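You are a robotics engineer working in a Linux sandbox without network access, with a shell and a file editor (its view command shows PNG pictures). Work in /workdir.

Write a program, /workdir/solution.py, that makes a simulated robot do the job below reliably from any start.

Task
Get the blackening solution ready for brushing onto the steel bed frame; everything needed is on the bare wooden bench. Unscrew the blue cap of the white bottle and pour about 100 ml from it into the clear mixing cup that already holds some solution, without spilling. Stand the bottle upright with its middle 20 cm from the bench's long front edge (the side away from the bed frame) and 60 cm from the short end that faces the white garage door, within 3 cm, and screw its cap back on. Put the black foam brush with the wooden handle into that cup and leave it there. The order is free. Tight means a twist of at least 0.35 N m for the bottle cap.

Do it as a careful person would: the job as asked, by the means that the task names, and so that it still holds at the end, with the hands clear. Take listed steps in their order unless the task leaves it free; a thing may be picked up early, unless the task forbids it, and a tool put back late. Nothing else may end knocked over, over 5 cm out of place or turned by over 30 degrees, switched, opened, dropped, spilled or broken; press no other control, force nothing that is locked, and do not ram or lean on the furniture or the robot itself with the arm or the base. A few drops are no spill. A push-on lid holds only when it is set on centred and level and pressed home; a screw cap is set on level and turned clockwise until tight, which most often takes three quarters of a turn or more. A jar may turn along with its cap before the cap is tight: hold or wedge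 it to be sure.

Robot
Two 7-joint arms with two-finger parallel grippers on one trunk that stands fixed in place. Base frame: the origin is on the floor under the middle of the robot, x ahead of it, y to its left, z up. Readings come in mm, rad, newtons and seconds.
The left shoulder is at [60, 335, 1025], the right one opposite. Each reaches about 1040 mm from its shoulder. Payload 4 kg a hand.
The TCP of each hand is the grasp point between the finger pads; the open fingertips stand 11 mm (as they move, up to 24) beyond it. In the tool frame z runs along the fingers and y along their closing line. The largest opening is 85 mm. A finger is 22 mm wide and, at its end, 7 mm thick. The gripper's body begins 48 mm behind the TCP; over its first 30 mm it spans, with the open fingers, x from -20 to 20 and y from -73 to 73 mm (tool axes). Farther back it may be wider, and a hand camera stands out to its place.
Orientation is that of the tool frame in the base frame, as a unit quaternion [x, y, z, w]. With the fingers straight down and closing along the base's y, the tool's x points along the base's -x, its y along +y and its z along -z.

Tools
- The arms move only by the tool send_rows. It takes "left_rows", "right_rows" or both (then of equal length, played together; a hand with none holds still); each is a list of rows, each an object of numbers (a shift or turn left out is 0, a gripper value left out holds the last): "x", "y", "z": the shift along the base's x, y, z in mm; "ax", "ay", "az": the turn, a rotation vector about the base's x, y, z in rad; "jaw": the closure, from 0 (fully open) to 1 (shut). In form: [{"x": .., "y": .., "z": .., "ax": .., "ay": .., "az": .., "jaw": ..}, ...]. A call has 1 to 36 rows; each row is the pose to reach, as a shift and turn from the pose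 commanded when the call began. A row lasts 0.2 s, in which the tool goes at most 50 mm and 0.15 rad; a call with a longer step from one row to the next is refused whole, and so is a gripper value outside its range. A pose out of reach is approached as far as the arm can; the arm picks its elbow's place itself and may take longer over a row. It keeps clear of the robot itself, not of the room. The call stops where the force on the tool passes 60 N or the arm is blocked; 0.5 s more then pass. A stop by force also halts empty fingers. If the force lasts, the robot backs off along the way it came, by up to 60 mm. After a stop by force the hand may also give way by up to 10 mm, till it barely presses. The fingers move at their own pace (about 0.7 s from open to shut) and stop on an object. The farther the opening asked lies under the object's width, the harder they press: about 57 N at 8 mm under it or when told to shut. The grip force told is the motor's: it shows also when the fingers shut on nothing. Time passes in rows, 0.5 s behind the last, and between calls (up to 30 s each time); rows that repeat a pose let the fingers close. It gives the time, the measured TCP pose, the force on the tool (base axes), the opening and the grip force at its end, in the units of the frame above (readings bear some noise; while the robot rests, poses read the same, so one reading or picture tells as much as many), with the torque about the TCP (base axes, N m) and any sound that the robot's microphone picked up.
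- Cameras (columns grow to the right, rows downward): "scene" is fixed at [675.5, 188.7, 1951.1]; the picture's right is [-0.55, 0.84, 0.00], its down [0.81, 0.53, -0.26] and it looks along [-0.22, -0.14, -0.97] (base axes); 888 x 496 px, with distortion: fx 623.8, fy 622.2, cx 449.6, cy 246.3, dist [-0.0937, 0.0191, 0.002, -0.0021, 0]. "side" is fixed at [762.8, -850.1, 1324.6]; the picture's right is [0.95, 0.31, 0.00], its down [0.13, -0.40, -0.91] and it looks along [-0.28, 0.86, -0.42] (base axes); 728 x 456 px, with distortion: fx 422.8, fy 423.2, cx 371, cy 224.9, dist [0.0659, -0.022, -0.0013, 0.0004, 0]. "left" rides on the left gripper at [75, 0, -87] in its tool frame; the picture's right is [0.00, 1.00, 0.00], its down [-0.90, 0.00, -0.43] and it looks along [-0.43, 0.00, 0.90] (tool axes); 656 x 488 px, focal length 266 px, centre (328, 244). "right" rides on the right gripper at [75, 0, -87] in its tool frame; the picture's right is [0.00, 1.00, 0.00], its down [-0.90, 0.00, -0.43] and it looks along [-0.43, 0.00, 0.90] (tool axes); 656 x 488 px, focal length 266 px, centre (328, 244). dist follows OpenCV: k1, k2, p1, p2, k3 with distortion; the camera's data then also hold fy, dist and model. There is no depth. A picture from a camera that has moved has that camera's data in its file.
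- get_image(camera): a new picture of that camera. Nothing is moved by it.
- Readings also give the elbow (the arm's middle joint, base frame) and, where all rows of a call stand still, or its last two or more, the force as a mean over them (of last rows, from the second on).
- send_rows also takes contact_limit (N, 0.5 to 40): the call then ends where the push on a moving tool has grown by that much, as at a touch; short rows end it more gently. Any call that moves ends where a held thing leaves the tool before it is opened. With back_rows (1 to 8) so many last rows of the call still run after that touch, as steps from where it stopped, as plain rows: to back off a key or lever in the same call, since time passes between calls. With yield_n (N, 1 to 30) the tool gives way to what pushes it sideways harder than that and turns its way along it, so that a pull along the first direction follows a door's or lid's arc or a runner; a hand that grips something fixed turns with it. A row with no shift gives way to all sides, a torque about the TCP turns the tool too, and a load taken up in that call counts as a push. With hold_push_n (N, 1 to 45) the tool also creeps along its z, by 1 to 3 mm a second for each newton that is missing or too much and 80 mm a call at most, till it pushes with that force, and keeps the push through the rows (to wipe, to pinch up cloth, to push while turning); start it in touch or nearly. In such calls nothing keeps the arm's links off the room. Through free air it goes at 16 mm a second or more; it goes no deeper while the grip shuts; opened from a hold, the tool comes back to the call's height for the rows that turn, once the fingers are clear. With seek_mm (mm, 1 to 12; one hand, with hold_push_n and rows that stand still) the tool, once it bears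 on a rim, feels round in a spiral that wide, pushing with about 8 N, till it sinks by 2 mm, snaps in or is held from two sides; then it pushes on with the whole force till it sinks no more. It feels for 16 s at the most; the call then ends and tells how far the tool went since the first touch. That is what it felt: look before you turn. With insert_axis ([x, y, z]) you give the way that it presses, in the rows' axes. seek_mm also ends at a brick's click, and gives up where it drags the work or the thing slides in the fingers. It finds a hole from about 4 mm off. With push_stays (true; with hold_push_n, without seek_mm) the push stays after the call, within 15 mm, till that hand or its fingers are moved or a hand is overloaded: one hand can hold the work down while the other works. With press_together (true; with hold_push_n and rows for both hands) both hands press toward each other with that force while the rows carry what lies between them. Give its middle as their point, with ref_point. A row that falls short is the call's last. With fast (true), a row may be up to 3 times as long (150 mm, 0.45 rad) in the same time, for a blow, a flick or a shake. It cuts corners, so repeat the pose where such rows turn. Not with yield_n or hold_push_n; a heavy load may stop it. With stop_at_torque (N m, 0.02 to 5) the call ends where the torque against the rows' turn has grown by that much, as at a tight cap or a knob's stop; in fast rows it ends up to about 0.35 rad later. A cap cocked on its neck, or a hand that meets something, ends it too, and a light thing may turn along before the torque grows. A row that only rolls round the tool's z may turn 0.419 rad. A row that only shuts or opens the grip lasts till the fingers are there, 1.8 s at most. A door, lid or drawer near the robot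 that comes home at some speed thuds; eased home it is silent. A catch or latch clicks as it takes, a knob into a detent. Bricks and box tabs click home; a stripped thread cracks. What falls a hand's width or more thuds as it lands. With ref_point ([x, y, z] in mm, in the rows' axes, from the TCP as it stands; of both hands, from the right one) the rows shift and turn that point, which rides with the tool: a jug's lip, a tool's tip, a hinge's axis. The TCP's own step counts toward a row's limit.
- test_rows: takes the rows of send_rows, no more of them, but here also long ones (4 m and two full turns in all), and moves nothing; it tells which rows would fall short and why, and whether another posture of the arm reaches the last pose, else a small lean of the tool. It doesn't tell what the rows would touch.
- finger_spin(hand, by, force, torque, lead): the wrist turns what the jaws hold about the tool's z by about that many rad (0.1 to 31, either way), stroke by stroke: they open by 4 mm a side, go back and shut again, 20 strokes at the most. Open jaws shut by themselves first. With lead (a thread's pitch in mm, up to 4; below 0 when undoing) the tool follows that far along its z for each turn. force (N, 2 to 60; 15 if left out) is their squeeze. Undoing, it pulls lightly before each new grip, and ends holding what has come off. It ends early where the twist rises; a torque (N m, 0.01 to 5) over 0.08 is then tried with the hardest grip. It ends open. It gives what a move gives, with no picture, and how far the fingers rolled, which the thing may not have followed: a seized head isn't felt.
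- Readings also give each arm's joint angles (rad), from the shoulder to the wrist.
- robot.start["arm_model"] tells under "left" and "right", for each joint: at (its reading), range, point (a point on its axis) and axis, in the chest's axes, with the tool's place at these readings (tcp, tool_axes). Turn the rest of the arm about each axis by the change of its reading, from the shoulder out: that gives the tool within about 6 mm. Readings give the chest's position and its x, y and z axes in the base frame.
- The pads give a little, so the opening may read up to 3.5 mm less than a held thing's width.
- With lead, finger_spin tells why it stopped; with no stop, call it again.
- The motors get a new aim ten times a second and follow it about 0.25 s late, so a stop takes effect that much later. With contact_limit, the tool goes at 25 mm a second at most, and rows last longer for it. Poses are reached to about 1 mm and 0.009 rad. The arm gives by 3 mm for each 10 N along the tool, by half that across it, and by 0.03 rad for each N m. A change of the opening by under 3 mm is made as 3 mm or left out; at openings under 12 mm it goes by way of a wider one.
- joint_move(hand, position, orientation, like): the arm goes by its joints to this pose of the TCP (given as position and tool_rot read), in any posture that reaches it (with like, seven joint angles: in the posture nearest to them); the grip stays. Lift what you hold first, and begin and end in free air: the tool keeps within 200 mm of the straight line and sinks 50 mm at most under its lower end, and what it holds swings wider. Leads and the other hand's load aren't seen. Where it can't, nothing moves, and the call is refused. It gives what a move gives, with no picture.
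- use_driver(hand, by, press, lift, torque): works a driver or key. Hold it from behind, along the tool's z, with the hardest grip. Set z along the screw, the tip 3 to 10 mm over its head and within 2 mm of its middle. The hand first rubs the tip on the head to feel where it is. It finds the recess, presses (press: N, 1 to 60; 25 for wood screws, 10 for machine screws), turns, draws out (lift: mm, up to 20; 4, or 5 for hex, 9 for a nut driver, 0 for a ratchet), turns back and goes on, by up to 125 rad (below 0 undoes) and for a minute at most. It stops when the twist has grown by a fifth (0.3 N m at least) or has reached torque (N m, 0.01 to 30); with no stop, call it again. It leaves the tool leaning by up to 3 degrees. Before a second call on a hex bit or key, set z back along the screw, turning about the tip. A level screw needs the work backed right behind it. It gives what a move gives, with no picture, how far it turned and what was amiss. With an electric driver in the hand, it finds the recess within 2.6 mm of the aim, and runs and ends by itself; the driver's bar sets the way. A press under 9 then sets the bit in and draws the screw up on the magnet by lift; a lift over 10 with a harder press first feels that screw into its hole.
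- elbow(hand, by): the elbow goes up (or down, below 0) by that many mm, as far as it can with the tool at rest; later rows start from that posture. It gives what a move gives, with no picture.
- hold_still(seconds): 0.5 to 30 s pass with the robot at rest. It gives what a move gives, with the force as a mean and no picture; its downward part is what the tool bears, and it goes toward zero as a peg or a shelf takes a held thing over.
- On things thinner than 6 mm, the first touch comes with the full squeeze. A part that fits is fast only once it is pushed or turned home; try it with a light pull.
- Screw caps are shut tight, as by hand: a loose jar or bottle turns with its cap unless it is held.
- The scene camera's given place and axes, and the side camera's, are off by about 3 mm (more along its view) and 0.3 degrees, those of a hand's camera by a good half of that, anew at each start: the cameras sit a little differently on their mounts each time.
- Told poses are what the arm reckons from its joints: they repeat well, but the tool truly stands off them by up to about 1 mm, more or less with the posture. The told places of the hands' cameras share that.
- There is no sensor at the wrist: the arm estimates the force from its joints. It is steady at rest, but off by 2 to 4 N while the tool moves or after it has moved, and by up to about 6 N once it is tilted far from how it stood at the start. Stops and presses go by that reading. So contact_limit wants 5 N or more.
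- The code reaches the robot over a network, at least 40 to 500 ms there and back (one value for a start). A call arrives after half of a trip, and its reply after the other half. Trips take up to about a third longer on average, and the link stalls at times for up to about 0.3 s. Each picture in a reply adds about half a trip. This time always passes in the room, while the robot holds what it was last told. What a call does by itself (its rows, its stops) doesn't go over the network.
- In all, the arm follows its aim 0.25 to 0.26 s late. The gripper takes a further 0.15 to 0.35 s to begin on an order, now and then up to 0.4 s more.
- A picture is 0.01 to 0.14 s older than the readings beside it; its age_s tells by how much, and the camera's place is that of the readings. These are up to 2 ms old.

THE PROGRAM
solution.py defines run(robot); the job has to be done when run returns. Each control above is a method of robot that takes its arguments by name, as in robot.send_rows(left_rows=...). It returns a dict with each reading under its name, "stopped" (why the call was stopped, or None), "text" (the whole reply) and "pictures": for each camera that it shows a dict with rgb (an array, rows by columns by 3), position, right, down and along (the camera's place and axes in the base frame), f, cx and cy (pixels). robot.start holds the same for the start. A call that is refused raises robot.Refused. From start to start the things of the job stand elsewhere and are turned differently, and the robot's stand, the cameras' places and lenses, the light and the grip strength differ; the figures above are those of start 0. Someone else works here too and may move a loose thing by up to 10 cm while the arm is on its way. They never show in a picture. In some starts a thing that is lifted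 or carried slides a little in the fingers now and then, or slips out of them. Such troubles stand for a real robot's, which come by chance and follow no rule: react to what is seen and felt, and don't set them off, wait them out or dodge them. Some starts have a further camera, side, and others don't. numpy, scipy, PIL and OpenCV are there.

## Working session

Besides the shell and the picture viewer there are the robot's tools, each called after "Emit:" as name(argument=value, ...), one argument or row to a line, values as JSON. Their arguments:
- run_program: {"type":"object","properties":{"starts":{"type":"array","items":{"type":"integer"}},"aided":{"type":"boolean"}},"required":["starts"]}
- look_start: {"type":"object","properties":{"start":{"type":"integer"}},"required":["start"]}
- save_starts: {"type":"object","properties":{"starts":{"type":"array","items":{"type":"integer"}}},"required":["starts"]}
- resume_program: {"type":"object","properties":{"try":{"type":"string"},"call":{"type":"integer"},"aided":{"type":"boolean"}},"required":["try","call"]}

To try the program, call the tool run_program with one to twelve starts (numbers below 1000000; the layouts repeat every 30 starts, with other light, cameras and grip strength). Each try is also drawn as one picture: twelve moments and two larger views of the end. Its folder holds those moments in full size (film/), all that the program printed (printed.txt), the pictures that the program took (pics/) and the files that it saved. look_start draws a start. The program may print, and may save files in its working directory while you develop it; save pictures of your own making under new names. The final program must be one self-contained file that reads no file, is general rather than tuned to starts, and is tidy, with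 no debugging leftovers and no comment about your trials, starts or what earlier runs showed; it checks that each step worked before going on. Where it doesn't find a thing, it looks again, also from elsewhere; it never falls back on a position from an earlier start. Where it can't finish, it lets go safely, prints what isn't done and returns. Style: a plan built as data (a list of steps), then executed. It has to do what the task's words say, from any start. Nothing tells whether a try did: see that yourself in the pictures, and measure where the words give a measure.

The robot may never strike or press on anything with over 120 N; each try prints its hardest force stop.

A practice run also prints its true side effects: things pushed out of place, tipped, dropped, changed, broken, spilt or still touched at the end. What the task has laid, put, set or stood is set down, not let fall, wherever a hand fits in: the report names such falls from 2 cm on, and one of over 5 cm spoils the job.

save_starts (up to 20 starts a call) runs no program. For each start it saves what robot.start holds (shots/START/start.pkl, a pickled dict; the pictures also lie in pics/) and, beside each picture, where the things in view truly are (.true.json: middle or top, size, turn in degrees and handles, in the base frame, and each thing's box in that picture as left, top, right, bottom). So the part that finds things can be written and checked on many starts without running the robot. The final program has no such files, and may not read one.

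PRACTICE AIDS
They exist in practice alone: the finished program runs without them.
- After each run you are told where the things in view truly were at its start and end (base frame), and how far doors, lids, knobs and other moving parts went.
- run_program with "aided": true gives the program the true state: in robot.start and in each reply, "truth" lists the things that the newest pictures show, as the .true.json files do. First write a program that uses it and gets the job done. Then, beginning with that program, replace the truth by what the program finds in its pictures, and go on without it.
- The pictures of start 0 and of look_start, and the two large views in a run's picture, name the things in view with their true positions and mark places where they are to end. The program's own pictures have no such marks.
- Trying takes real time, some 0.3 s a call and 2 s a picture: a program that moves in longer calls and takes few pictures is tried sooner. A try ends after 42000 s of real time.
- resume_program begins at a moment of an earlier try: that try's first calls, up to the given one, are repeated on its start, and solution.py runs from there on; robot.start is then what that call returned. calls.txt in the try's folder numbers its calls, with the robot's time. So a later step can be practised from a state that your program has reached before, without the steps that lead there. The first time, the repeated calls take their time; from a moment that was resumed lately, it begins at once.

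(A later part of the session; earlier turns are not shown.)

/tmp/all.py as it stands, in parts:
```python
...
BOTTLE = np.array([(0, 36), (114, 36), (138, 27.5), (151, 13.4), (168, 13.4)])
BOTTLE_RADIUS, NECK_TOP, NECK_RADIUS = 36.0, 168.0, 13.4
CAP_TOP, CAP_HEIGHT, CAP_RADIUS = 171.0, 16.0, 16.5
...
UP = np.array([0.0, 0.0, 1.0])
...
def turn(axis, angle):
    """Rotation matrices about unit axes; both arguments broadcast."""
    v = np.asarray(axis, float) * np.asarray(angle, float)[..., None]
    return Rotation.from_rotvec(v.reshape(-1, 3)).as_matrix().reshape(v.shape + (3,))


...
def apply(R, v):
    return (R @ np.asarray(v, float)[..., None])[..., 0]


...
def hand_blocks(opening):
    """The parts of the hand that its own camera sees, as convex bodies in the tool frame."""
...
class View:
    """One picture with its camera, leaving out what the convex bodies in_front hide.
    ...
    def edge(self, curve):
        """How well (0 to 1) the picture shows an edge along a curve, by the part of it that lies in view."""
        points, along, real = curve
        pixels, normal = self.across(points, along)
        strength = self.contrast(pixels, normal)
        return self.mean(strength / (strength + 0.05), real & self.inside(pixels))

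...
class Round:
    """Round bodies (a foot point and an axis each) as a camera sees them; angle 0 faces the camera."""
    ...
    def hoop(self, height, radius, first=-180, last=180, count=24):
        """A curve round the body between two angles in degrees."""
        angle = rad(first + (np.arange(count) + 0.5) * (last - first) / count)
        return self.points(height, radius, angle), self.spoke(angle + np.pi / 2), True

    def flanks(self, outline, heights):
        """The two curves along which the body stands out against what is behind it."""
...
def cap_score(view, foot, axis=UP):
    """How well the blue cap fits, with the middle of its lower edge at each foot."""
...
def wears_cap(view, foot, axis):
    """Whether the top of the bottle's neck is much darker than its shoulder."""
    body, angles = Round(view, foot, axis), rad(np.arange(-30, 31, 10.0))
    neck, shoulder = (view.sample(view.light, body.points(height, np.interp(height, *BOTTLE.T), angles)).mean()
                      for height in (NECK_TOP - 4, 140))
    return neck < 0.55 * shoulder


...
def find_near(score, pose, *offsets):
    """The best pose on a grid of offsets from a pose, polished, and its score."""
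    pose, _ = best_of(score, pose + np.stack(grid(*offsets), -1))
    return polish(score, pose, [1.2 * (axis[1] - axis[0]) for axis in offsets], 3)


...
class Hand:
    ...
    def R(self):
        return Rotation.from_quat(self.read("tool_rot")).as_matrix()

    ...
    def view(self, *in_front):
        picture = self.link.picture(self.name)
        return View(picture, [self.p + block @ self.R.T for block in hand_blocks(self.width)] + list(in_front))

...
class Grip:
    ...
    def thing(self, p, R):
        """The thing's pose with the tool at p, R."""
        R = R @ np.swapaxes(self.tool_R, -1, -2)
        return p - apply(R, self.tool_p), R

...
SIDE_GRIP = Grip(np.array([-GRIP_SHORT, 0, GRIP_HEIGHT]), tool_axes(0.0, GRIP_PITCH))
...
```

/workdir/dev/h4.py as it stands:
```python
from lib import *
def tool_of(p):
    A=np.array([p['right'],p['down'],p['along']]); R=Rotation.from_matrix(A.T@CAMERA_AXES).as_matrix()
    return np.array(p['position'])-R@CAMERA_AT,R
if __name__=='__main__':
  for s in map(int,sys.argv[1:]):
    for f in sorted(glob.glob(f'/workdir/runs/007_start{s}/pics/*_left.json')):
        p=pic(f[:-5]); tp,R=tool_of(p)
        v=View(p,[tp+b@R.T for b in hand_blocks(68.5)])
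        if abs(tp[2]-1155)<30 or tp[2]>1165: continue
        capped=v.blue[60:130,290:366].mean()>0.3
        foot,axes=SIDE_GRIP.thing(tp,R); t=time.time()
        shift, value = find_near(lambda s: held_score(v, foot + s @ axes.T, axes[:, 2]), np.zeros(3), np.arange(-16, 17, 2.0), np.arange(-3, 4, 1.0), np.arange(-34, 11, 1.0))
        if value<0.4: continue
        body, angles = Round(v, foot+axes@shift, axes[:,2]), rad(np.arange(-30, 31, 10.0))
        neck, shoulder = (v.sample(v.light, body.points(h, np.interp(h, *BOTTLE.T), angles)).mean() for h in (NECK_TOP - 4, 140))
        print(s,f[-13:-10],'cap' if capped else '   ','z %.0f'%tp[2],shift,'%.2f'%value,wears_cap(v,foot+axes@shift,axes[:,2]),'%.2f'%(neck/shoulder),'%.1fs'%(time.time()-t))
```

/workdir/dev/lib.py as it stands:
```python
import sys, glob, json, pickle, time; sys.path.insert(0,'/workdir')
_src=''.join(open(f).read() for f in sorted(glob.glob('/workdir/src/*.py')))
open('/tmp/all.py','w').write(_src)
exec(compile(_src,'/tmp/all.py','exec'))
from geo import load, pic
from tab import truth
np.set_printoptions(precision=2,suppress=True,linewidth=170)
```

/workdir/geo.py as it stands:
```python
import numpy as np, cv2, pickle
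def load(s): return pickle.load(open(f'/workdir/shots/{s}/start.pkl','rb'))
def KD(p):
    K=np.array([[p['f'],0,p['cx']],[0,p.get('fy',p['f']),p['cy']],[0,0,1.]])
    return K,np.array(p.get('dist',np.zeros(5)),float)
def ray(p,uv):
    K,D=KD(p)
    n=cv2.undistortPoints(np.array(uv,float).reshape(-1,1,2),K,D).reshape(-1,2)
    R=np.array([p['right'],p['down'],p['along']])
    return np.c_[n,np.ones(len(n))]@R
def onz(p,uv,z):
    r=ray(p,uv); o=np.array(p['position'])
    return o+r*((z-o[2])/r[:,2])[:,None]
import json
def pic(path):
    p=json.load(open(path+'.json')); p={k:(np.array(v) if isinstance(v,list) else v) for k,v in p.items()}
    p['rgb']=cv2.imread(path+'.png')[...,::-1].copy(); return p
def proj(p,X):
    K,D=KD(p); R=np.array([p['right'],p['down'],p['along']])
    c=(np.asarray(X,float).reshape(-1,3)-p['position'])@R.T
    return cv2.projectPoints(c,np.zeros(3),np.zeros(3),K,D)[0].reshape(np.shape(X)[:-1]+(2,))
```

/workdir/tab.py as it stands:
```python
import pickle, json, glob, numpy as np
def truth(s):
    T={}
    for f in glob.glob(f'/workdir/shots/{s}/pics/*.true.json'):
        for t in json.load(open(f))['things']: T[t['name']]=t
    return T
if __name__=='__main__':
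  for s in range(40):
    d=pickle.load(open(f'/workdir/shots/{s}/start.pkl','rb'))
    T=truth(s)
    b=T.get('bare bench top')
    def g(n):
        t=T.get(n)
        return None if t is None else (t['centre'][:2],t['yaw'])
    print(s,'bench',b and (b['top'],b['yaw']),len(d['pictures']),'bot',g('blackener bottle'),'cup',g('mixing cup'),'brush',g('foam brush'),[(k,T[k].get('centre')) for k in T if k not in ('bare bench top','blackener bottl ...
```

```bash
cd /workdir && cut -c1-230 runs/008_start0/notes.txt | sed -n 1,220p
```

```text
t 0 ===== find the bench and the things on it
bench [454.77 548.6 ] -0.0012452378669722461
t 0 cup far [564.74 338.86] 0.79
t 0 bottle far [602.69 -16.75] 0.78
t 0 brush far [ 608.49 -310.53    3.79] 0.93
t 0 ===== unscrew the cap
right travel [ 365.13 -544.91 1154.7 ] cost 0.28 0.0 0.0 1 [-0.61  0.14 -0.    1.36 -0.    1.64  2.39]
t 8 bottle far [602.86 -16.59] 0.79
left travel [482.69 -16.75 883.  ] cost 0.71 0.0 180.0 1 [ 1.24  0.49  0.    2.08 -1.41 -1.2   0.58]
t 21 bottle close [601.78 -17.22] 0.57
t 23 bottle close [602.47 -17.41] 0.54
held [-0.6   1.52  2.68] 0.70 slid [0. 0. 0.] True
t 28 cup far [564.84 339.  ] 0.79
t 28 brush far [ 608.49 -310.53    3.79] 0.93
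work cost here 0.76 [602.29 -17.32   0.29  -0.01]
cap seen at [ -0.25   1.82 158.28] 0.82
right travel [ 602.29  -17.32 1062.  ] cost 0.49 0.0 0.0 1 [ 0.52  0.86 -0.    0.47 -0.    1.81  0.52]
top [601.53 -17.16] 0.80 [602.29 -17.32]
top [599.74 -18.23] 0.83 [602.29 -17.32]
spin {'by': -14.0, 'torque': 1.5, 'lead': -3.0} [602.7 -18.2 989.7] 32.8 [ 0.34  0.9  -0.57  0.74  0.43  1.6   2.61] fingers rolled: -11.694 | strokes: 4 | stopped: it has come off its thread and is still held
held [-1.36  1.6   2.3 ] 0.64 slid [-0.76  0.   -0.38] False
right travel [ 573.47 -491.55  875.  ] cost 0.41 50.0 50.0 1 [-0.31  0.64 -0.    1.35 -0.    1.15  2.4 ]
cap in hand [-2.2  -1.58  6.16] 0.55 32.8
cap laid [ 573.2 -491.3  824.8]
top [ 571.61 -490.24] 0.81 [ 573.47 -491.55]
t 113 ===== pour 100 ml into the cup
right travel [ 365.13 -544.91 1154.7 ] cost 0.18 0.0 0.0 1 [-0.61  0.14 -0.    1.36 -0.    1.64  2.39]
held [-1.4   1.48  2.38] 0.66 slid [-0.8  0.  -0.3] False
t 116 cup far [564.84 338.95] 0.79
t 116 brush far [ 608.49 -310.34    3.79] 0.93
t 116 cap far [ 573.95 -490.29] 0.87
pour plan cost 0.66 yaw -59 side -1 [   0.17    0.26    0.3     0.78    6.46 -124.83  320.79    0.25    0.49   -0.83]
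held [-3.4   2.18 -0.08] 0.61 slid [-2.8   0.   -2.76] False
right travel [ 596.35  192.16 1010.86] cost 0.47 0.0 0.0 1 [ 0.68  0.73 -0.    1.06 -0.31  0.83  1.02]
held [-3.48  2.   -0.4 ] 0.65 slid [-2.88  0.   -3.08] False
t 134 cup close [561.5  336.26] 0.86
held [-2.8  2.   0. ] 0.62 slid [-2.2   0.   -2.68] False
t 138.8 tilt 56.2 holds 502 level 24.64 clear 0.57 cup 0.87 ml 121
t 138.8 tilt 56.2 holds 502 level 24.52 clear 0.57 cup 0.87 ml -1
t 141.9 tilt 64.3 holds 473 level 24.41 clear 0.57 cup 0.87 ml -1
t 143.7 tilt 69.0 holds 445 level 24.45 clear 0.58 cup 0.87 ml -1
t 145.5 tilt 72.0 holds 419 level 24.56 clear 0.57 cup 0.87 ml -0
t 147.1 tilt 74.4 holds 391 level 24.45 clear 0.58 cup 0.87 ml -1
t 148.7 tilt 76.5 holds 361 level 24.45 clear 0.58 cup 0.87 ml -1
t 150.3 tilt 78.3 holds 333 level 24.43 clear 0.58 cup 0.88 ml -1
t 151.9 tilt 80.1 holds 304 level 24.40 clear 0.58 cup 0.88 ml -1
t 153.5 tilt 81.8 holds 276 level 24.45 clear 0.58 cup 0.88 ml -1
t 155.1 tilt 83.4 holds 249 level 24.39 clear 0.58 cup 0.87 ml -1
t 156.7 tilt 85.0 holds 223 level 24.82 clear 0.47 cup 0.87 ml 1
t 158.3 tilt 86.8 holds 194 level 27.86 clear 0.47 cup 0.87 ml 17
held [-10.44   1.92  -5.  ] 0.52 slid [-9.84  0.   -7.68] False
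t 161.0 tilt 86.8 holds 194 level 32.31 clear 0.43 cup 0.88 ml 40
held [-10.44   2.    -5.  ] 0.61 slid [-9.84  0.   -7.68] False
t 167.7 tilt 90.4 holds 136 level 41.84 clear 0.36 cup 0.88 ml 92
held [-12.32   1.92  -6.92] 0.47 slid [-11.72   0.    -9.6 ] True
t 173.7 tilt 73.4 holds 403 level 39.40 clear 0.46 cup 0.87 ml 79
held [-12.56   2.5   -7.16] 0.50 slid [-11.96   0.    -9.84] True
t 187.8 tilt 74.7 holds 387 level 43.34 clear 0.47 cup 0.88 ml 100
t 192.7 tilt 0.3 holds 531 level 43.82 clear 0.45 cup 0.86 ml 103
t 193 ===== screw the cap back on
held [-3.56  3.4  -3.  ] 0.48 slid [-2.96  0.   -5.68] False
t 193 cup far [561.02 336.35] 0.81
t 193 brush far [ 605.18 -312.96    3.79] 0.93
t 193 cap far [ 570.85 -492.71] 0.87
work cost here inf [503.88 292.93 153.21  -1.05]
right travel [ 365.13 -544.91 1154.7 ] cost 0.46 0.0 0.0 1 [-0.61  0.14 -0.    1.36 -0.    1.64  1.03]
work spot [549.03 -41.52  -0.    -1.13]
held [-13.84   2.02  -7.78] 0.50 slid [-13.24   0.   -10.46] False
set down [549.64 -41.63   3.79  -1.14]
held [19.32  2.18  6.7 ] 0.57 slid [0. 0. 0.] False
t 216 cap far [ 570.85 -492.71] 0.87
right travel [ 571.61 -490.24  909.  ] cost 0.18 0.0 0.0 1 [-0.3   0.65 -0.    1.38 -0.    1.11  0.55]
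top [ 573.07 -492.11] 0.82 [ 571.61 -490.24]
top [ 570.9  -491.44] 0.79 [ 571.61 -490.24]
cap in hand [-1.3   1.1   7.12] 0.58 32.8
right travel [ 549.15  -41.33 1062.  ] cost 0.69 50.0 50.0 1 [ 0.53  0.67 -0.    0.69 -0.    1.78  2.61]
cap in hand [-1.2   0.78  7.52] 0.44 32.8
top [554.96 -60.09] 0.85 [549.15 -41.33]
cap in hand [-2.18 -0.78  7.4 ] 0.47 32.8
top [555.27 -60.51] 0.73 [554.96 -60.09]
seek [557.2 -60.8 986. ] [-0.6  1.1 -1.1] stopped in row 3 (right hand): it sank and bears again, or is held from two sides; the commanded pose is now the measured one 1, 1024.7] | chest axes: [[1.0, 0.0, 0.0], [0.0, 1.0, 0.0], [0
cap in hand [-1.96  0.66  7.96] 0.49 32.8
held [17.97  2.48  6.  ] 0.41 slid [0. 0. 0.] False
TROUBLE the cap has not found the neck
t 263 ===== screw the cap back on
right travel [ 573.47 -491.55  875.  ] cost 0.46 110.0 50.0 1 [-0.31  0.64 -0.    1.35 -0.    1.15  2.4 ]
cap in hand [-2.72 -1.18  6.94] 0.63 32.5
cap laid [ 573.5 -491.8  826.1]
top [ 573.3  -491.92] 0.81 [ 573.47 -491.55]
held [19.64  2.72  7.32] 0.58 slid [0.32 0.   0.62] False
t 281 cup far [561.59 336.35] 0.81
t 281 brush far [ 605.02 -313.11    3.79] 0.93
t 281 cap far [ 571.76 -494.38] 0.87
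work cost here 0.03 [549.63 -41.87  -3.36  -1.13]
t 281 cap far [ 571.76 -494.38] 0.87
right travel [ 573.3  -491.92  909.  ] cost 0.15 0.0 0.0 1 [-0.31  0.66 -0.    1.38 -0.    1.11  0.55]
top [ 574.56 -493.52] 0.82 [ 573.3  -491.92]
top [ 572.12 -492.82] 0.79 [ 573.3  -491.92]
cap in hand [-1.6  0.6  7. ] 0.54 32.5
right travel [ 549.63  -41.87 1062.  ] cost 0.69 50.0 50.0 1 [ 0.53  0.67 -0.    0.69 -0.    1.78  2.61]
cap in hand [-0.2   0.42 12.9 ] 0.47 32.5
top [557.02 -60.79] 0.82 [549.63 -41.87]
cap in hand [-1.8   0.72 14.98] 0.47 32.5
top [558.02 -61.09] 0.80 [557.02 -60.79]
seek [558.5 -60.3 992.1] [-0.8  1.2  0.2] stopped in row 3 (right hand): it sank and bears again, or is held from two sides; the commanded pose is now the measured one 1, 1024.7] | chest axes: [[1.0, 0.0, 0.0], [0.0, 1.0, 0.0], [0
cap in hand [-0.98  0.92 14.38] 0.50 32.5
held [19.97  2.92  7.62] 0.49 slid [0.65 0.   0.92] True
spin {'by': 14.0, 'torque': 0.55, 'lead': 3.0} [559.1 -61.5 982.5] 48.8 [ 0.52  0.66  0.06  1.11 -0.03  1.37  0.57] fingers rolled: 9.233 | strokes: 5 | stopped: the grip shut on nothing
TROUBLE the bottle is not in the hand
t 392 ===== screw the cap back on
right travel [ 365.13 -544.91 1154.7 ] cost 0.33 0.0 0.0 1 [-0.61  0.14 -0.    1.36 -0.    1.64  0.58]
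t 396 bottle far [561.26 -68.86] 0.77
left travel [441.71 -58.4  883.  ] cost 0.81 180.0 180.0 1 [ 1.35  0.49  0.    2.07 -1.44 -1.21  0.59]
t 411 bottle close [563.28 -67.44] 0.56
t 413 bottle close [565.31 -67.33] 0.56
held [0.   1.82 3.08] 0.65 slid [0. 0. 0.] True
t 418 cup far [561.36 336.35] 0.80
t 418 brush far [ 605.3  -312.96    3.79] 0.93
work cost here 0.01 [564.54 -67.35  -0.01  -0.09]
right travel [ 564.54  -67.35 1062.  ] cost 0.37 0.0 50.0 1 [ 0.48  0.67 -0.    0.69 -0.    1.79  0.53]
top [564.38 -66.99] 0.81 [564.54 -67.35]
top [562.89 -68.08] 0.83 [564.54 -67.35]
spin {'by': -14.0, 'torque': 1.5, 'lead': -3.0} [565.7 -68.3 990.6] 32.8 [ 0.14  0.78 -0.76  1.06  0.51  1.48  2.48] fingers rolled: -11.711 | strokes: 4 | stopped: it has come off its thread and is still held
held [-0.96  1.92  2.6 ] 0.63 slid [-0.96  0.   -0.48] False
right travel [ 573.47 -491.55  875.  ] cost 0.37 50.0 50.0 1 [-0.31  0.64 -0.    1.35 -0.    1.15  2.4 ]
cap in hand [-0.76 -0.78  6.34] 0.60 32.5
cap laid [ 573.8 -491.5  824.7]
top [ 572.18 -490.25] 0.80 [ 573.47 -491.55]
t 508 cap far [ 570.88 -492.45] 0.87
right travel [ 572.18 -490.25  909.  ] cost 0.16 0.0 0.0 1 [-0.3   0.65 -0.    1.38 -0.    1.11  0.55]
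top [ 573.58 -491.61] 0.82 [ 572.18 -490.25]
top [ 571.55 -491.08] 0.79 [ 572.18 -490.25]
cap in hand [-1.    0.4   7.42] 0.57 32.5
right travel [ 563.58  -67.37 1062.  ] cost 0.70 50.0 50.0 1 [ 0.48  0.67 -0.    0.69 -0.    1.78  2.59]
cap in hand [-1.34 -0.28  7.94] 0.48 32.5
top [563.1  -67.06] 0.82 [563.58 -67.37]
cap in hand [-1.56 -0.22  7.96] 0.50 32.5
top [563.54 -66.98] 0.79 [563.1  -67.06]
seek [563.6 -67.6 986. ] [1.1 1.3 5.5] None  the tool's z of: [4.363, -0.698] | the right tool went since the first touch: [-0.1, -0.1, 0.0] | chest position: [0.1, 0.1, 1024.7] | chest axes: [[1.0, 0.0, 0.0001], [0.0, 1.0, 0.0], 
cap in hand [-0.76  0.1   7.18] 0.51 32.5
held [4.2  1.78 6.68] 0.59 slid [4.2 0.  3.6] True
spin {'by': 14.0, 'torque': 0.55, 'lead': 3.0} [564.4 -68.5 982.2] 48.8 [ 0.51  0.67  0.06  1.1  -0.03  1.37  0.54] fingers rolled: 9.18 | strokes: 5 | stopped: the twist at the wrist rose to the torque asked for
cap seen at [ -2.1    2.67 157.78] 0.80
right travel [ 365.13 -544.91 1154.7 ] cost 0.38 50.0 0.0 1 [-0.61  0.14 -0.    1.36 -0.    1.64  0.54]
t 631 ===== stand the bottle in its place
held [0.  2.  2.7] 0.66 slid [ 0.    0.   -0.38] True
t 631 cup far [561.36 336.35] 0.80
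t 631 brush far [ 605.3  -312.96    3.79] 0.93
held [-2.36  1.6   2.78] 0.67 slid [-2.36  0.   -0.3 ] True
set down [653.35 -52.34  -0.11  -0.09]
t 644 bottle close [653.14 -49.67] 0.58
left travel [ 365.27  545.09 1154.7 ] cost 0.78 180.0 0.0 1 [-0.61  0.14  0.    1.36 -0.    1.64  0.06]
t 656 ===== put the brush into the cup
t 656 cup far [561.36 336.35] 0.80
t 656 brush far [ 605.57 -312.96    3.79] 0.93
brush direct 0.00 right [-72.     0.    18.35] [ 0.  0. -1.] [1. 0. 0.]
right travel [ 666.06 -267.29  926.35] cost 0.51 0.0 50.0 1 [ 0.1   0.78 -0.    0.91  0.    1.45 -2.6 ]
brush near [ 603.81 -311.25    3.79] 0.76
handle [0.11 0.06 0.15] [ 599.61 -315.37    3.8 ] 0.33361889113624416
brush width 10.0 [ 661.5 -267.8  827. ]
dip right 0.0 3.351032163829113 0.0
right travel [ 543.55  332.44 1112.5 ] cost 1.06 180.0 110.0 2 [ 1.28  0.86 -0.    0.95 -1.44 -1.08 -1.85]
right stopped: stopped in row 5 (right hand): the held thing left the tool; the commanded pose is now the measured one [ 661.7 -268.2  980.1] [ 0.2 -0.1 -1.7]
right short [ 661.7 -268.2  980.1] [ 661.7 -268.6 1046.9] [ 0.13  0.77  0.07  0.92 -0.04  1.45 -2.57] : [350.9, -296.9, 1327.0]
right joints allow a turn about the tool's z of: [0.524, -6.109]
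chest position: [0.3, 0.1, 1024.7]
chest axes: [[1.0, 0.0, -0.0001], [0.0, 1.0, 0.0], [0.0001, 0.0, 1.0]]
stopped in row 5 (right hand): the held thing left the tool; the commanded pose is now the measured one
TROUBLE the right hand did not get there (stopped in row 5 (right hand): the held thing left the tool; the commanded pose is now the measured one)
t 686 ===== put the brush into the cup
t 686 cup far [561.36 336.35] 0.80
t 686 brush far [ 627.18 -282.52    3.92] 0.87
brush direct 0.00 right [-72.     0.    18.35] [ 0.  0. -1.] [1. 0. 0.]
right travel [ 678.5  -232.02  926.35] cost 0.19 0.0 110.0 1 [ 0.16  0.84 -0.    0.6   0.    1.7  -2.52]
brush near [ 629.18 -279.32    3.95] 0.73
handle [-0.02 -0.14  0.65] [ 624.62 -284.71    3.96] 0.3894850695929377
brush width 10.0 [ 679.  -227.4  827.3]
dip right 0.0 3.351032163829113 0.0
right travel [ 543.55  332.44 1112.5 ] cost 1.14 180.0 180.0 2 [ 1.28  0.83 -0.    0.79 -1.54 -1.07 -1.63]
right stopped: stopped in row 4 (right hand): the held thing left the tool; the commanded pose is now the measured one [ 678.6 -226.8  942.6] [ 1.   1.6 -0.5]
right short [ 678.6 -226.8  942.6] [ 679.2 -227.2 1047.2] [ 0.17  0.85  0.01  0.87 -0.02  1.42 -2.49] t_elbow: [374.1, -282.9, 1300.9]
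right joints allow a turn about the tool's z of: [0.698, -5.934]
chest position: [0.2, 0.1, 1024.7]
chest axes: [[1.0, 0.0, 0.0], [0.0, 1.0, 0.0], [0.0, 0.0, 1.0]]
stopped in row 4 (right hand): the held thing left the tool; the commanded pose is now the measured one
TROUBLE the right hand did not get there (stopped in row 4 (right hand): the held thing left the tool; the commanded pose is now the measured one)
t 708 ===== put the brush into the cup
t 708 cup far [561.36 336.35] 0.80
t 708 brush far [ 633.16 -274.48    3.94] 0.51
right travel [ 365.13 -544.91 1154.7 ] cost 0.40 110.0 0.0 1 [-0.61  0.14 -0.    1.36  0.    1.64 -2.39]
t 714 brush far [ 632.99 -274.28    3.94] 0.92
brush direct 0.00 right [-72.     0.    18.35] [ 0.  0. -1.] [1. 0. 0.]
right travel [ 683.23 -222.7   926.35] cost 0.45 0.0 110.0 1 [ 0.17  0.87 -0.    0.54  0.    1.73 -2.51]
brush near [ 631.63 -272.88    3.94] 0.73
handle [0.55 0.18 0.65] [ 626.55 -277.88    3.95] 0.38533847998087467
brush width 10.0 [ 682.  -220.8  826.4]
dip right 0.0 3.351032163829113 0.0
right travel [ 543.55  332.44 1112.5 ] cost 1.15 180.0 180.0 2 [ 1.28  0.83 -0.    0.79 -1.54 -1.07 -1.63]
joint_move refused [ 0.57  0.64 -0.1   0.63 -1.08  0.89 -1.93] [ 0.93  0.73 -0.03  0.71 -1.33 -0.08 -1.78]
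joint_move refused [ 0.96  0.73  0.07  0.71 -1.26 -0.04 -1.93] [ 1.28  0.83 -0.    0.79 -1.54 -1.07 -1.63]
t 746 bottle far [651.68 -51.65] 0.81
t 746 cup far [560.97 336.4 ] 0.80
bare at cup 0.00
t 751 bottle far [651.68 -51.65] 0.81
t 751 cup far [561.02 336.35] 0.81
bare at cup 0.00
dipped False [0.45 0.56 0.4 ] 9.5
right travel [ 365.13 -544.91 1154.7 ] cost 1.32 0.0 0.0 2 [-0.61  0.14 -0.    1.36  0.    1.64 -2.28]
t 773 bottle far [651.68 -51.65] 0.81
t 773 cup far [560.97 336.35] 0.76
dipped score 0.19
t 773 brush far [ 793.41 -551.5     1.89] 0.44
t 773 ===== see that the bottle has stayed in its place
t 773 bottle far [651.68 -51.65] 0.81
t 773 END poured 100
```

```bash
cd /workdir && cat dev/mont.py | head -20; ls runs/008_start0/pics/*_left.png | xargs -n1 basename | tr '\n' ' '; echo; sed -n 1,140p runs/008_start0/calls.txt | cut -c1-70 | paste - - | head -75
```

```text
import sys, cv2, numpy as np
def mont(files,out,cols=3,size=(656,488)):
    ims=[]
    for f in files:
        im=cv2.imread(f); s=min(size[0]/im.shape[1],size[1]/im.shape[0])
        im=cv2.resize(im,None,fx=s,fy=s,interpolation=cv2.INTER_AREA)
        c=np.zeros((size[1],size[0],3),np.uint8); c[:im.shape[0],:im.shape[1]]=im[:size[1],:size[0]]
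        cv2.putText(c,f.split('/')[-1][:-4],(5,18),0,0.6,(0,255,255),2); ims.append(c)
    while len(ims)%cols: ims.append(np.zeros_like(ims[0]))
    cv2.imwrite(out,np.vstack([np.hstack(ims[i:i+cols]) for i in range(0,len(ims),cols)]))
if __name__=='__main__': mont(sys.argv[2:],'/workdir/pics/z.png',int(sys.argv[1]))
000_left.png 002_left.png 012_left.png 014_left.png 018_left.png 020_left.png 033_left.png 047_left.png 053_left.png 057_left.png 060_left.png 089_left.png 094_left.png 098_left.png 107_left.png 111_left.png 117_left.png 124_left.png 148_left.png 151_left.png 152_left.png 165_left.png 189_left.png 192_left.png 198_left.png 209_left.png 211_left.png 215_left.png 228_left.png 259_left.png 263_left.png 268_left.png 271_left.png 275_left.png 280_left.png 296_left.png 312_left.png 
1 0.2 s get_image	2 0.7 s get_image
3 1.1 s get_image	4 8.1 s joint_move
5 8.3 s get_image	6 13.8 s joint_move
7 18.8 s joint_move	8 21.0 s send_rows
9 21.2 s get_image	10 23.2 s send_rows
11 23.4 s get_image	12 25.4 s send_rows
13 27.9 s send_rows	14 28.1 s get_image
15 28.7 s get_image	16 29.6 s get_image
17 31.8 s send_rows	18 38.1 s joint_move
19 38.4 s get_image	20 42.5 s send_rows
21 42.8 s get_image	22 44.7 s send_rows
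23 47.0 s send_rows	24 95.0 s finger_spin
25 97.1 s send_rows	26 97.4 s get_image
27 99.1 s send_rows	28 102.7 s joint_move
29 104.1 s send_rows	30 104.3 s get_image
31 106.2 s send_rows	32 109.1 s send_rows
33 110.9 s send_rows	34 112.8 s send_rows
35 113.1 s get_image	36 115.9 s joint_move
37 116.2 s get_image	38 116.8 s get_image
39 121.2 s send_rows	40 124.2 s send_rows
41 127.1 s send_rows	42 127.4 s get_image
43 128.9 s send_rows	44 133.8 s joint_move
45 134.1 s get_image	46 134.7 s get_image
47 138.8 s send_rows	48 139.1 s get_image
49 139.7 s get_image	50 140.1 s get_image
51 141.9 s send_rows	52 142.1 s get_image
53 143.7 s send_rows	54 143.9 s get_image
55 145.5 s send_rows	56 145.7 s get_image
57 147.1 s send_rows	58 147.3 s get_image
59 148.7 s send_rows	60 148.9 s get_image
61 150.3 s send_rows	62 150.5 s get_image
63 151.9 s send_rows	64 152.1 s get_image
65 153.5 s send_rows	66 153.7 s get_image
67 155.1 s send_rows	68 155.3 s get_image
69 156.7 s send_rows	70 156.9 s get_image
71 158.3 s send_rows	72 158.5 s get_image
73 161.0 s hold_still	74 161.2 s get_image
75 161.9 s get_image	76 165.4 s send_rows
77 167.7 s hold_still	78 167.9 s get_image
79 168.5 s get_image	80 170.5 s send_rows
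81 173.7 s hold_still	82 174.0 s get_image
83 174.6 s get_image	84 176.9 s send_rows
85 180.1 s send_rows	86 182.8 s hold_still
87 184.6 s send_rows	88 187.8 s hold_still
89 188.1 s get_image	90 188.7 s get_image
91 192.7 s send_rows	92 192.9 s get_image
93 193.4 s get_image	94 194.0 s get_image
95 198.8 s joint_move	96 200.4 s send_rows
97 204.6 s send_rows	98 204.8 s get_image
99 207.9 s send_rows	100 210.5 s send_rows
101 213.1 s send_rows	102 214.2 s send_rows
103 216.5 s send_rows	104 216.8 s get_image
105 217.4 s get_image	106 219.0 s send_rows
107 221.5 s joint_move	108 221.7 s get_image
109 225.2 s send_rows	110 225.5 s get_image
111 227.4 s send_rows	112 229.8 s send_rows
113 231.7 s send_rows	114 232.0 s get_image
115 234.4 s send_rows	116 235.7 s send_rows
117 243.2 s joint_move	118 250.7 s joint_move
119 252.0 s send_rows	120 252.3 s get_image
121 253.7 s send_rows	122 253.9 s get_image
123 255.4 s send_rows	124 257.7 s send_rows
125 257.9 s get_image	126 262.7 s send_rows
127 263.0 s get_image	128 263.5 s get_image
129 264.2 s get_image	130 264.6 s get_image
131 265.1 s get_image	132 267.1 s send_rows
133 270.1 s joint_move	134 271.5 s send_rows
135 271.7 s get_image	136 273.6 s send_rows
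137 276.7 s send_rows	138 278.7 s send_rows
139 280.6 s send_rows	140 280.9 s get_image
```

```bash
cd /workdir && P=runs/008_start0/pics; python3 dev/mont.py 3 $P/018_left.png $P/047_left.png $P/053_left.png $P/111_left.png $P/117_left.png $P/124_left.png
```

```text
(no output)
```

View /workdir/pics/z.png

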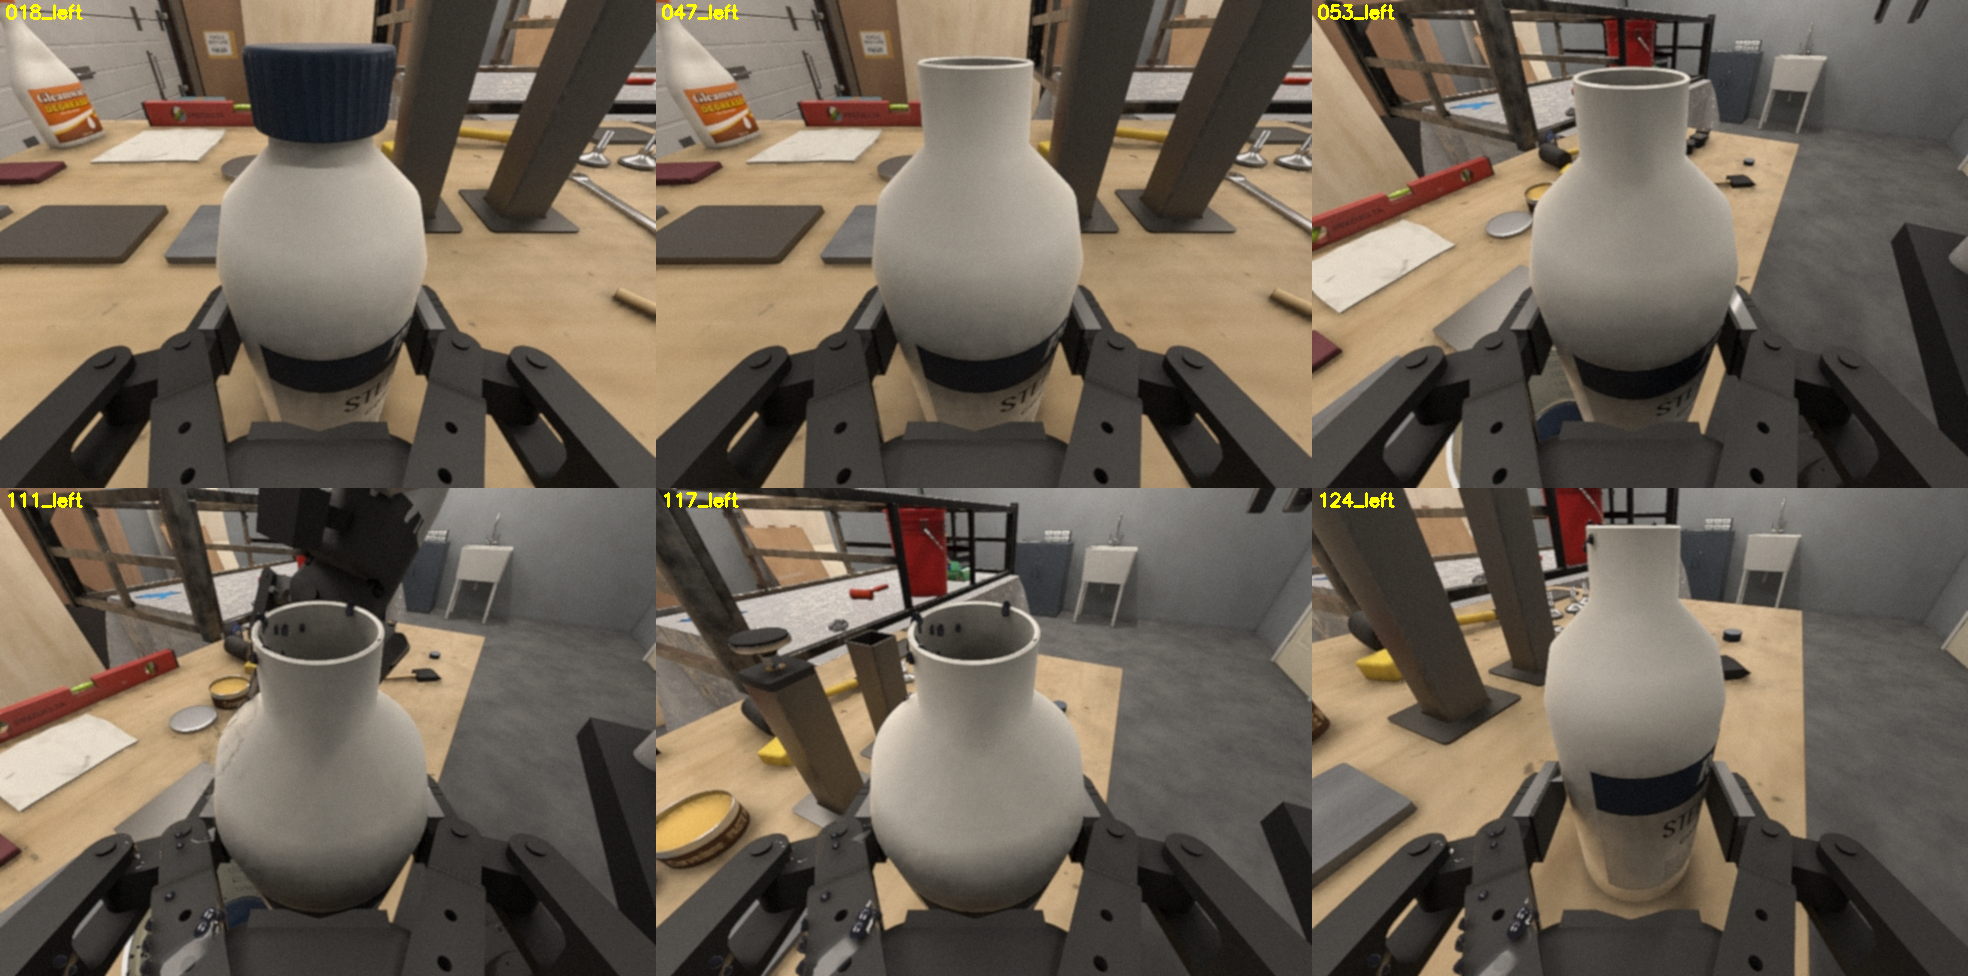

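```bash
cd /workdir/dev && cat > h5.py <<'EOF'
from lib import *
from h4 import tool_of
def held_score(view, foot, axis):
    body = Round(view, foot, axis)
    neck = (view.edge(body.hoop(NECK_TOP, NECK_RADIUS - 0.5)) + view.edge(body.flanks(BOTTLE, np.linspace(154, 166, 5)))) / 2
    top = np.maximum(neck, cap_score(view, foot + (CAP_TOP - CAP_HEIGHT) * axis, axis))
    return 0.65 * view.edge(body.flanks(BOTTLE, np.linspace(100, 153, 26))) + 0.35 * top
def pose(S,foot,axes,H):
    ax=apply(axes@turn((0,1,0),S[...,3]/100),UP)
    return foot+H*axes[:,2]+S[...,:3]@axes.T-H*ax, ax
if __name__=='__main__':
  for run in sys.argv[1:]:
    for f in sorted(glob.glob(f'/workdir/runs/{run}/pics/*_left.json')):
        p=pic(f[:-5]); tp,R=tool_of(p)
        v=View(p,[tp+b@R.T for b in hand_blocks(68.5)])
        if abs(tp[2]-1155)<30 or tp[2]>1165: continue
        foot,axes=SIDE_GRIP.thing(tp,R); t=time.time(); H=145
        shift, value = find_near(lambda s: held_score(v, *pose(s,foot,axes,H)), np.zeros(4), np.arange(-26, 27, 2.0), np.arange(-2, 3, 2.0), np.arange(-24, 11, 2.0), np.arange(-40,41,8.))
        if value<0.4: continue
        ft,ax=pose(shift,foot,axes,H); g=(ft+83*ax-foot-83*axes[:,2])@axes
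        print(run,f[-13:-10],'z %.0f'%tp[2],shift,'at grip',g,'%.2f'%value,wears_cap(v,ft,ax),'%.1fs'%(time.time()-t))
EOF
(python3 h5.py 008_start0 007_start7 > /tmp/a.txt 2>&1 & python3 h5.py 007_start8 008_start1 > /tmp/b.txt 2>&1; wait; cat /tmp/a.txt /tmp/b.txt | cut -c1-120 | head -150)
```

```text
008_start0 014 z 884 [ 28.04   2.16   3.72 -53.27] at grip [59.53  2.16 12.31] 0.50 False 0.9s
008_start0 018 z 883 [-0.76  1.84  2.36  3.52] at grip [-2.94  1.84  2.4 ] 0.72 True 0.9s
008_start0 020 z 883 [-0.92  1.84  2.44  3.53] at grip [-3.11  1.84  2.48] 0.72 True 0.9s
008_start0 033 z 883 [-1.52  1.84  2.44  0.16] at grip [-1.62  1.84  2.44] 0.64 False 0.9s
008_start0 047 z 883 [-1.52  1.84  2.44  0.16] at grip [-1.62  1.84  2.44] 0.67 False 0.9s
008_start0 053 z 1032 [-3.64  2.   -0.2  -2.41] at grip [-2.15  2.   -0.18] 0.62 False 0.9s
008_start0 057 z 1035 [-3.51  2.   -0.16 -2.55] at grip [-1.93  2.   -0.14] 0.67 False 0.9s
008_start0 060 z 992 [-3.56  1.8  -0.16 -2.23] at grip [-2.18  1.8  -0.15] 0.64 False 0.9s
008_start0 089 z 987 [-10.92   1.84  -5.56  -4.02] at grip [-8.43  1.84 -5.51] 0.53 False 0.9s
008_start0 094 z 996 [-10.84   1.84  -5.52  -5.28] at grip [-7.56  1.84 -5.43] 0.63 False 0.9s
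008_start0 098 z 1000 [-15.48   1.84  -6.56 -14.56] at grip [-6.48  1.84 -5.91] 0.55 False 0.8s
008_start0 107 z 1000 [-15.64   1.84  -7.56 -14.56] at grip [-6.64  1.84 -6.9 ] 0.56 False 0.8s
008_start0 111 z 1042 [-16.4    2.    -8.16 -11.03] at grip [-9.57  2.   -7.79] 0.60 False 0.8s
008_start0 117 z 1037 [-16.2    2.16  -8.   -16.79] at grip [-5.84  2.16 -7.13] 0.56 False 0.8s
008_start0 124 z 879 [ 19.04   1.84   8.36 -10.88] at grip [25.77  1.84  8.73] 0.62 False 0.7s
008_start0 148 z 879 [22.28  2.   10.76 -3.03] at grip [24.16  2.   10.79] 0.61 False 0.7s
008_start0 151 z 879 [  8.84   2.     5.2  -32.79] at grip [28.81  2.    8.5 ] 0.56 False 0.7s
008_start0 152 z 879 [  8.88   2.     5.2  -32.81] at grip [28.86  2.    8.51] 0.57 False 0.7s
008_start0 165 z 879 [20.2   2.2   8.8  -8.65] at grip [25.55  2.2   9.03] 0.62 False 0.7s
008_start0 189 z 879 [22.56  2.8   8.   -4.15] at grip [25.14  2.8   8.05] 0.58 False 0.7s
008_start0 192 z 879 [21.44  2.16 10.36 -8.79] at grip [26.89  2.16 10.6 ] 0.56 True 0.7s
008_start0 198 z 879 [ 16.32   2.36   6.44 -33.27] at grip [36.57  2.36  9.84] 0.57 True 0.7s
008_start0 209 z 882 [ 13.04   2.8  -20.6  -32.  ] at grip [ 32.55   2.8  -17.45] 0.40 True 0.7s
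008_start0 211 z 884 [ 27.68  -2.52   3.76 -47.34] at grip [55.94 -2.52 10.58] 0.53 False 0.7s
008_start0 215 z 883 [-0.2   2.    2.2   3.36] at grip [-2.28  2.    2.23] 0.67 True 0.7s
008_start0 228 z 883 [-0.88  2.    2.44 -0.16] at grip [-0.78  2.    2.44] 0.63 False 0.8s
008_start0 259 z 883 [-0.6  2.   2.6  0.3] at grip [-0.79  2.    2.6 ] 0.64 False 0.8s
008_start0 263 z 883 [ 3.84  1.84  6.8  -2.55] at grip [5.42 1.84 6.82] 0.60 True 0.8s
008_start0 268 z 883 [-0.16  2.    2.2   4.01] at grip [-2.65  2.    2.25] 0.68 True 0.7s
008_start0 271 z 883 [-0.16  2.    2.2   4.01] at grip [-2.65  2.    2.25] 0.68 True 0.8s
008_start0 275 z 909 [-2.44  2.    2.36  1.76] at grip [-3.53  2.    2.37] 0.68 True 0.7s
007_start7 013 z 884 [29.97 -0.84  3.04  5.29] at grip [26.69 -0.84  3.12] 0.52 True 0.7s
007_start7 017 z 884 [-1.77 -1.84 -0.2   3.99] at grip [-4.24 -1.84 -0.15] 0.70 True 0.7s
007_start7 018 z 884 [-1.77 -1.84 -0.2   3.99] at grip [-4.24 -1.84 -0.15] 0.71 True 0.7s
007_start7 041 z 1031 [-4.2  -2.   -2.6  -0.79] at grip [-3.71 -2.   -2.6 ] 0.60 False 0.7s
007_start7 071 z 967 [-6.49 -2.   -5.84 -0.65] at grip [-6.08 -2.   -5.84] 0.60 False 0.8s
007_start7 075 z 967 [-6.32 -2.   -5.84 -1.44] at grip [-5.43 -2.   -5.83] 0.60 False 0.7s
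007_start7 079 z 969 [-5.84 -2.   -6.   -0.65] at grip [-5.44 -2.   -6.  ] 0.60 False 0.7s
007_start7 084 z 970 [-5.68 -2.   -6.   -0.65] at grip [-5.27 -2.   -6.  ] 0.61 False 0.8s
007_start7 087 z 1031 [-6.96 -2.   -6.   -2.41] at grip [-5.47 -2.   -5.98] 0.59 False 0.7s
007_start7 094 z 1030 [-6.64 -2.16 -6.   -2.41] at grip [-5.15 -2.16 -5.98] 0.73 False 0.8s
007_start7 101 z 883 [-0.88 -2.2   0.44  0.49] at grip [-1.18 -2.2   0.44] 0.69 False 0.7s
007_start7 110 z 883 [-0.68 -2.2   0.44  0.81] at grip [-1.18 -2.2   0.44] 0.65 False 0.7s
007_start7 113 z 883 [ 5.92 -2.36  3.64  1.44] at grip [ 5.03 -2.36  3.65] 0.60 True 0.7s
007_start7 118 z 883 [ 0.2  -2.2   0.36  3.52] at grip [-1.98 -2.2   0.4 ] 0.69 True 0.8s
007_start7 123 z 902 [ 0.16 -2.16  0.36  3.36] at grip [-1.92 -2.16  0.39] 0.73 True 0.8s
007_start7 128 z 884 [ -1.83   2.64  11.96 -35.04] at grip [19.45  2.64 15.73] 0.42 True 0.7s
007_start8 013 z 884 [ 25.97   1.48   0.39 -55.22] at grip [58.49  1.48  9.61] 0.49 False 0.8s
007_start8 017 z 884 [ 2.04  0.36 -1.8   3.52] at grip [-0.14  0.36 -1.76] 0.69 True 0.8s
007_start8 022 z 902 [ 1.72  0.36 -1.64  3.36] at grip [-0.36  0.36 -1.61] 0.68 True 0.8s
007_start8 029 z 883 [ 2.96  0.16 -0.16  3.85] at grip [ 0.58  0.16 -0.12] 0.68 True 0.8s
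007_start8 030 z 883 [ 2.96  0.16 -0.16  3.85] at grip [ 0.58  0.16 -0.12] 0.68 True 0.9s
007_start8 054 z 1031 [-4.31  0.16 -8.36 -2.55] at grip [-2.73  0.16 -8.34] 0.63 False 0.9s
007_start8 066 z 1032 [-4.44  0.2  -8.36 -2.41] at grip [-2.95  0.2  -8.34] 0.64 False 0.8s
007_start8 072 z 1031 [-4.48  0.16 -8.4  -2.08] at grip [-3.19  0.16 -8.39] 0.63 False 0.8s
007_start8 084 z 1031 [-4.44  0.2  -8.4  -2.08] at grip [-3.15  0.2  -8.39] 0.63 False 0.8s
007_start8 090 z 1031 [-4.48  0.2  -8.4  -2.08] at grip [-3.19  0.2  -8.39] 0.63 False 0.8s
007_start8 101 z 1031 [-4.44  0.2  -8.4  -2.08] at grip [-3.15  0.2  -8.39] 0.63 False 0.8s
007_start8 107 z 1031 [-4.48  0.2  -8.4  -2.08] at grip [-3.19  0.2  -8.39] 0.63 False 0.8s
007_start8 118 z 1030 [-4.52  0.2  -8.36 -2.41] at grip [-3.03  0.2  -8.34] 0.63 False 0.8s
007_start8 125 z 1032 [-4.12  0.36 -8.56 -2.08] at grip [-2.83  0.36 -8.55] 0.63 False 0.7s
007_start8 132 z 883 [ 4.2   0.2  -0.36  1.44] at grip [ 3.31  0.2  -0.35] 0.62 False 0.7s
007_start8 141 z 883 [ 4.56  0.16 -0.2   3.06] at grip [ 2.66  0.16 -0.17] 0.59 False 0.7s
007_start8 144 z 884 [ 5.41  0.2   0.2  -0.79] at grip [5.9 0.2 0.2] 0.52 False 0.7s
007_start8 149 z 884 [ 2.44  0.6  -0.52 -2.1 ] at grip [ 3.74  0.6  -0.51] 0.60 False 0.7s
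007_start8 150 z 884 [ 2.21  0.6  -0.52 -2.22] at grip [ 3.58  0.6  -0.51] 0.60 False 0.7s
007_start8 158 z 884 [ 2.57  0.6  -0.52 -2.22] at grip [ 3.94  0.6  -0.51] 0.59 False 0.7s
007_start8 166 z 884 [ 2.53  0.6  -0.52 -2.06] at grip [ 3.81  0.6  -0.51] 0.59 False 0.7s
007_start8 174 z 884 [ 2.57  0.6  -0.52 -2.22] at grip [ 3.94  0.6  -0.51] 0.59 False 0.7s
007_start8 182 z 901 [-0.08  0.2  -8.16 -1.44] at grip [ 0.81  0.2  -8.16] 0.67 False 0.7s
007_start8 187 z 882 [-21.8    0.2    6.     0.94] at grip [-22.38   0.2    6.  ] 0.45 False 0.7s
007_start8 188 z 882 [-23.04  -0.52   4.2   -9.6 ] at grip [-17.1   -0.52   4.49] 0.44 False 0.7s
008_start1 012 z 883 [ -4.44  -1.64   8.28 -32.32] at grip [15.26 -1.64 11.49] 0.48 False 0.7s
008_start1 014 z 883 [28.2   0.2   6.16  6.74] at grip [24.02  0.2   6.3 ] 0.54 True 0.8s
008_start1 018 z 884 [1.07 0.16 1.96 3.34] at grip [-1.    0.16  2.  ] 0.71 True 0.7s
008_start1 022 z 909 [1.33 0.2  1.84 3.85] at grip [-1.06  0.2   1.88] 0.73 True 0.7s
008_start1 030 z 883 [1.64 0.16 2.64 3.04] at grip [-0.24  0.16  2.67] 0.73 True 0.7s
008_start1 031 z 883 [1.64 0.16 2.64 3.04] at grip [-0.24  0.16  2.67] 0.73 True 0.7s
008_start1 045 z 883 [1.4  0.   2.64 0.3 ] at grip [1.21 0.   2.64] 0.71 False 0.7s
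008_start1 059 z 883 [1.43 0.   2.64 1.1 ] at grip [ 0.75 -0.    2.64] 0.72 False 0.7s
008_start1 065 z 1032 [2.   0.   2.64 2.39] at grip [ 0.52 -0.    2.66] 0.65 False 0.7s
008_start1 071 z 1032 [1.84 0.   2.6  0.3 ] at grip [1.65 0.   2.6 ] 0.65 False 0.7s
008_start1 075 z 990 [1.68 0.2  2.44 0.81] at grip [1.18 0.2  2.44] 0.66 False 0.7s
008_start1 098 z 984 [2.49 0.16 2.64 2.9 ] at grip [0.69 0.16 2.66] 0.67 False 0.7s
008_start1 103 z 970 [2.36 0.   2.8  2.25] at grip [0.97 0.   2.82] 0.66 False 0.8s
008_start1 107 z 970 [1.68 0.16 2.64 2.9 ] at grip [-0.12  0.16  2.66] 0.67 False 0.8s
008_start1 112 z 992 [2.13 0.16 2.64 3.04] at grip [0.24 0.16 2.67] 0.67 False 0.7s
008_start1 116 z 1032 [2.   0.   2.6  0.95] at grip [ 1.41 -0.    2.6 ] 0.65 False 0.7s
008_start1 125 z 1032 [1.96 0.16 2.6  0.16] at grip [1.86 0.16 2.6 ] 0.72 False 0.7s
008_start1 132 z 883 [1.4  0.2  2.44 0.49] at grip [1.1  0.2  2.44] 0.71 False 0.8s
008_start1 156 z 883 [2.32 0.16 2.64 1.46] at grip [1.42 0.16 2.64] 0.68 False 0.7s
008_start1 159 z 883 [ 5.36 -0.2   7.2  -1.6 ] at grip [ 6.35 -0.2   7.21] 0.66 True 0.7s
008_start1 164 z 883 [2.04 0.2  2.52 4.02] at grip [-0.45  0.2   2.57] 0.72 True 0.8s
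008_start1 167 z 883 [2.04 0.2  2.52 4.02] at grip [-0.45  0.2   2.57] 0.73 True 0.7s
008_start1 171 z 908 [2.28 0.2  2.8  2.71] at grip [0.6  0.2  2.82] 0.70 True 0.8s
008_start1 176 z 883 [ 27.24   0.     6.36 -40.  ] at grip [51.38  0.   11.25] 0.41 False 0.8s
```

```bash
cd /workdir && P=runs/008_start0/pics; ls $P/0[89]*_right.png $P/1[01]*_right.png | xargs -n1 basename | tr '\n' ' '; python3 dev/mont.py 3 $P/060_left.png $P/089_left.png $P/094_left.png $P/098_left.png $P/107_left.png $P/087_right.png $P/090_right.png $P/095_right.png $P/099_right.png
```

```text
080_right.png 082_right.png 084_right.png 087_right.png 090_right.png 095_right.png 099_right.png 108_right.png 110_right.png 
```

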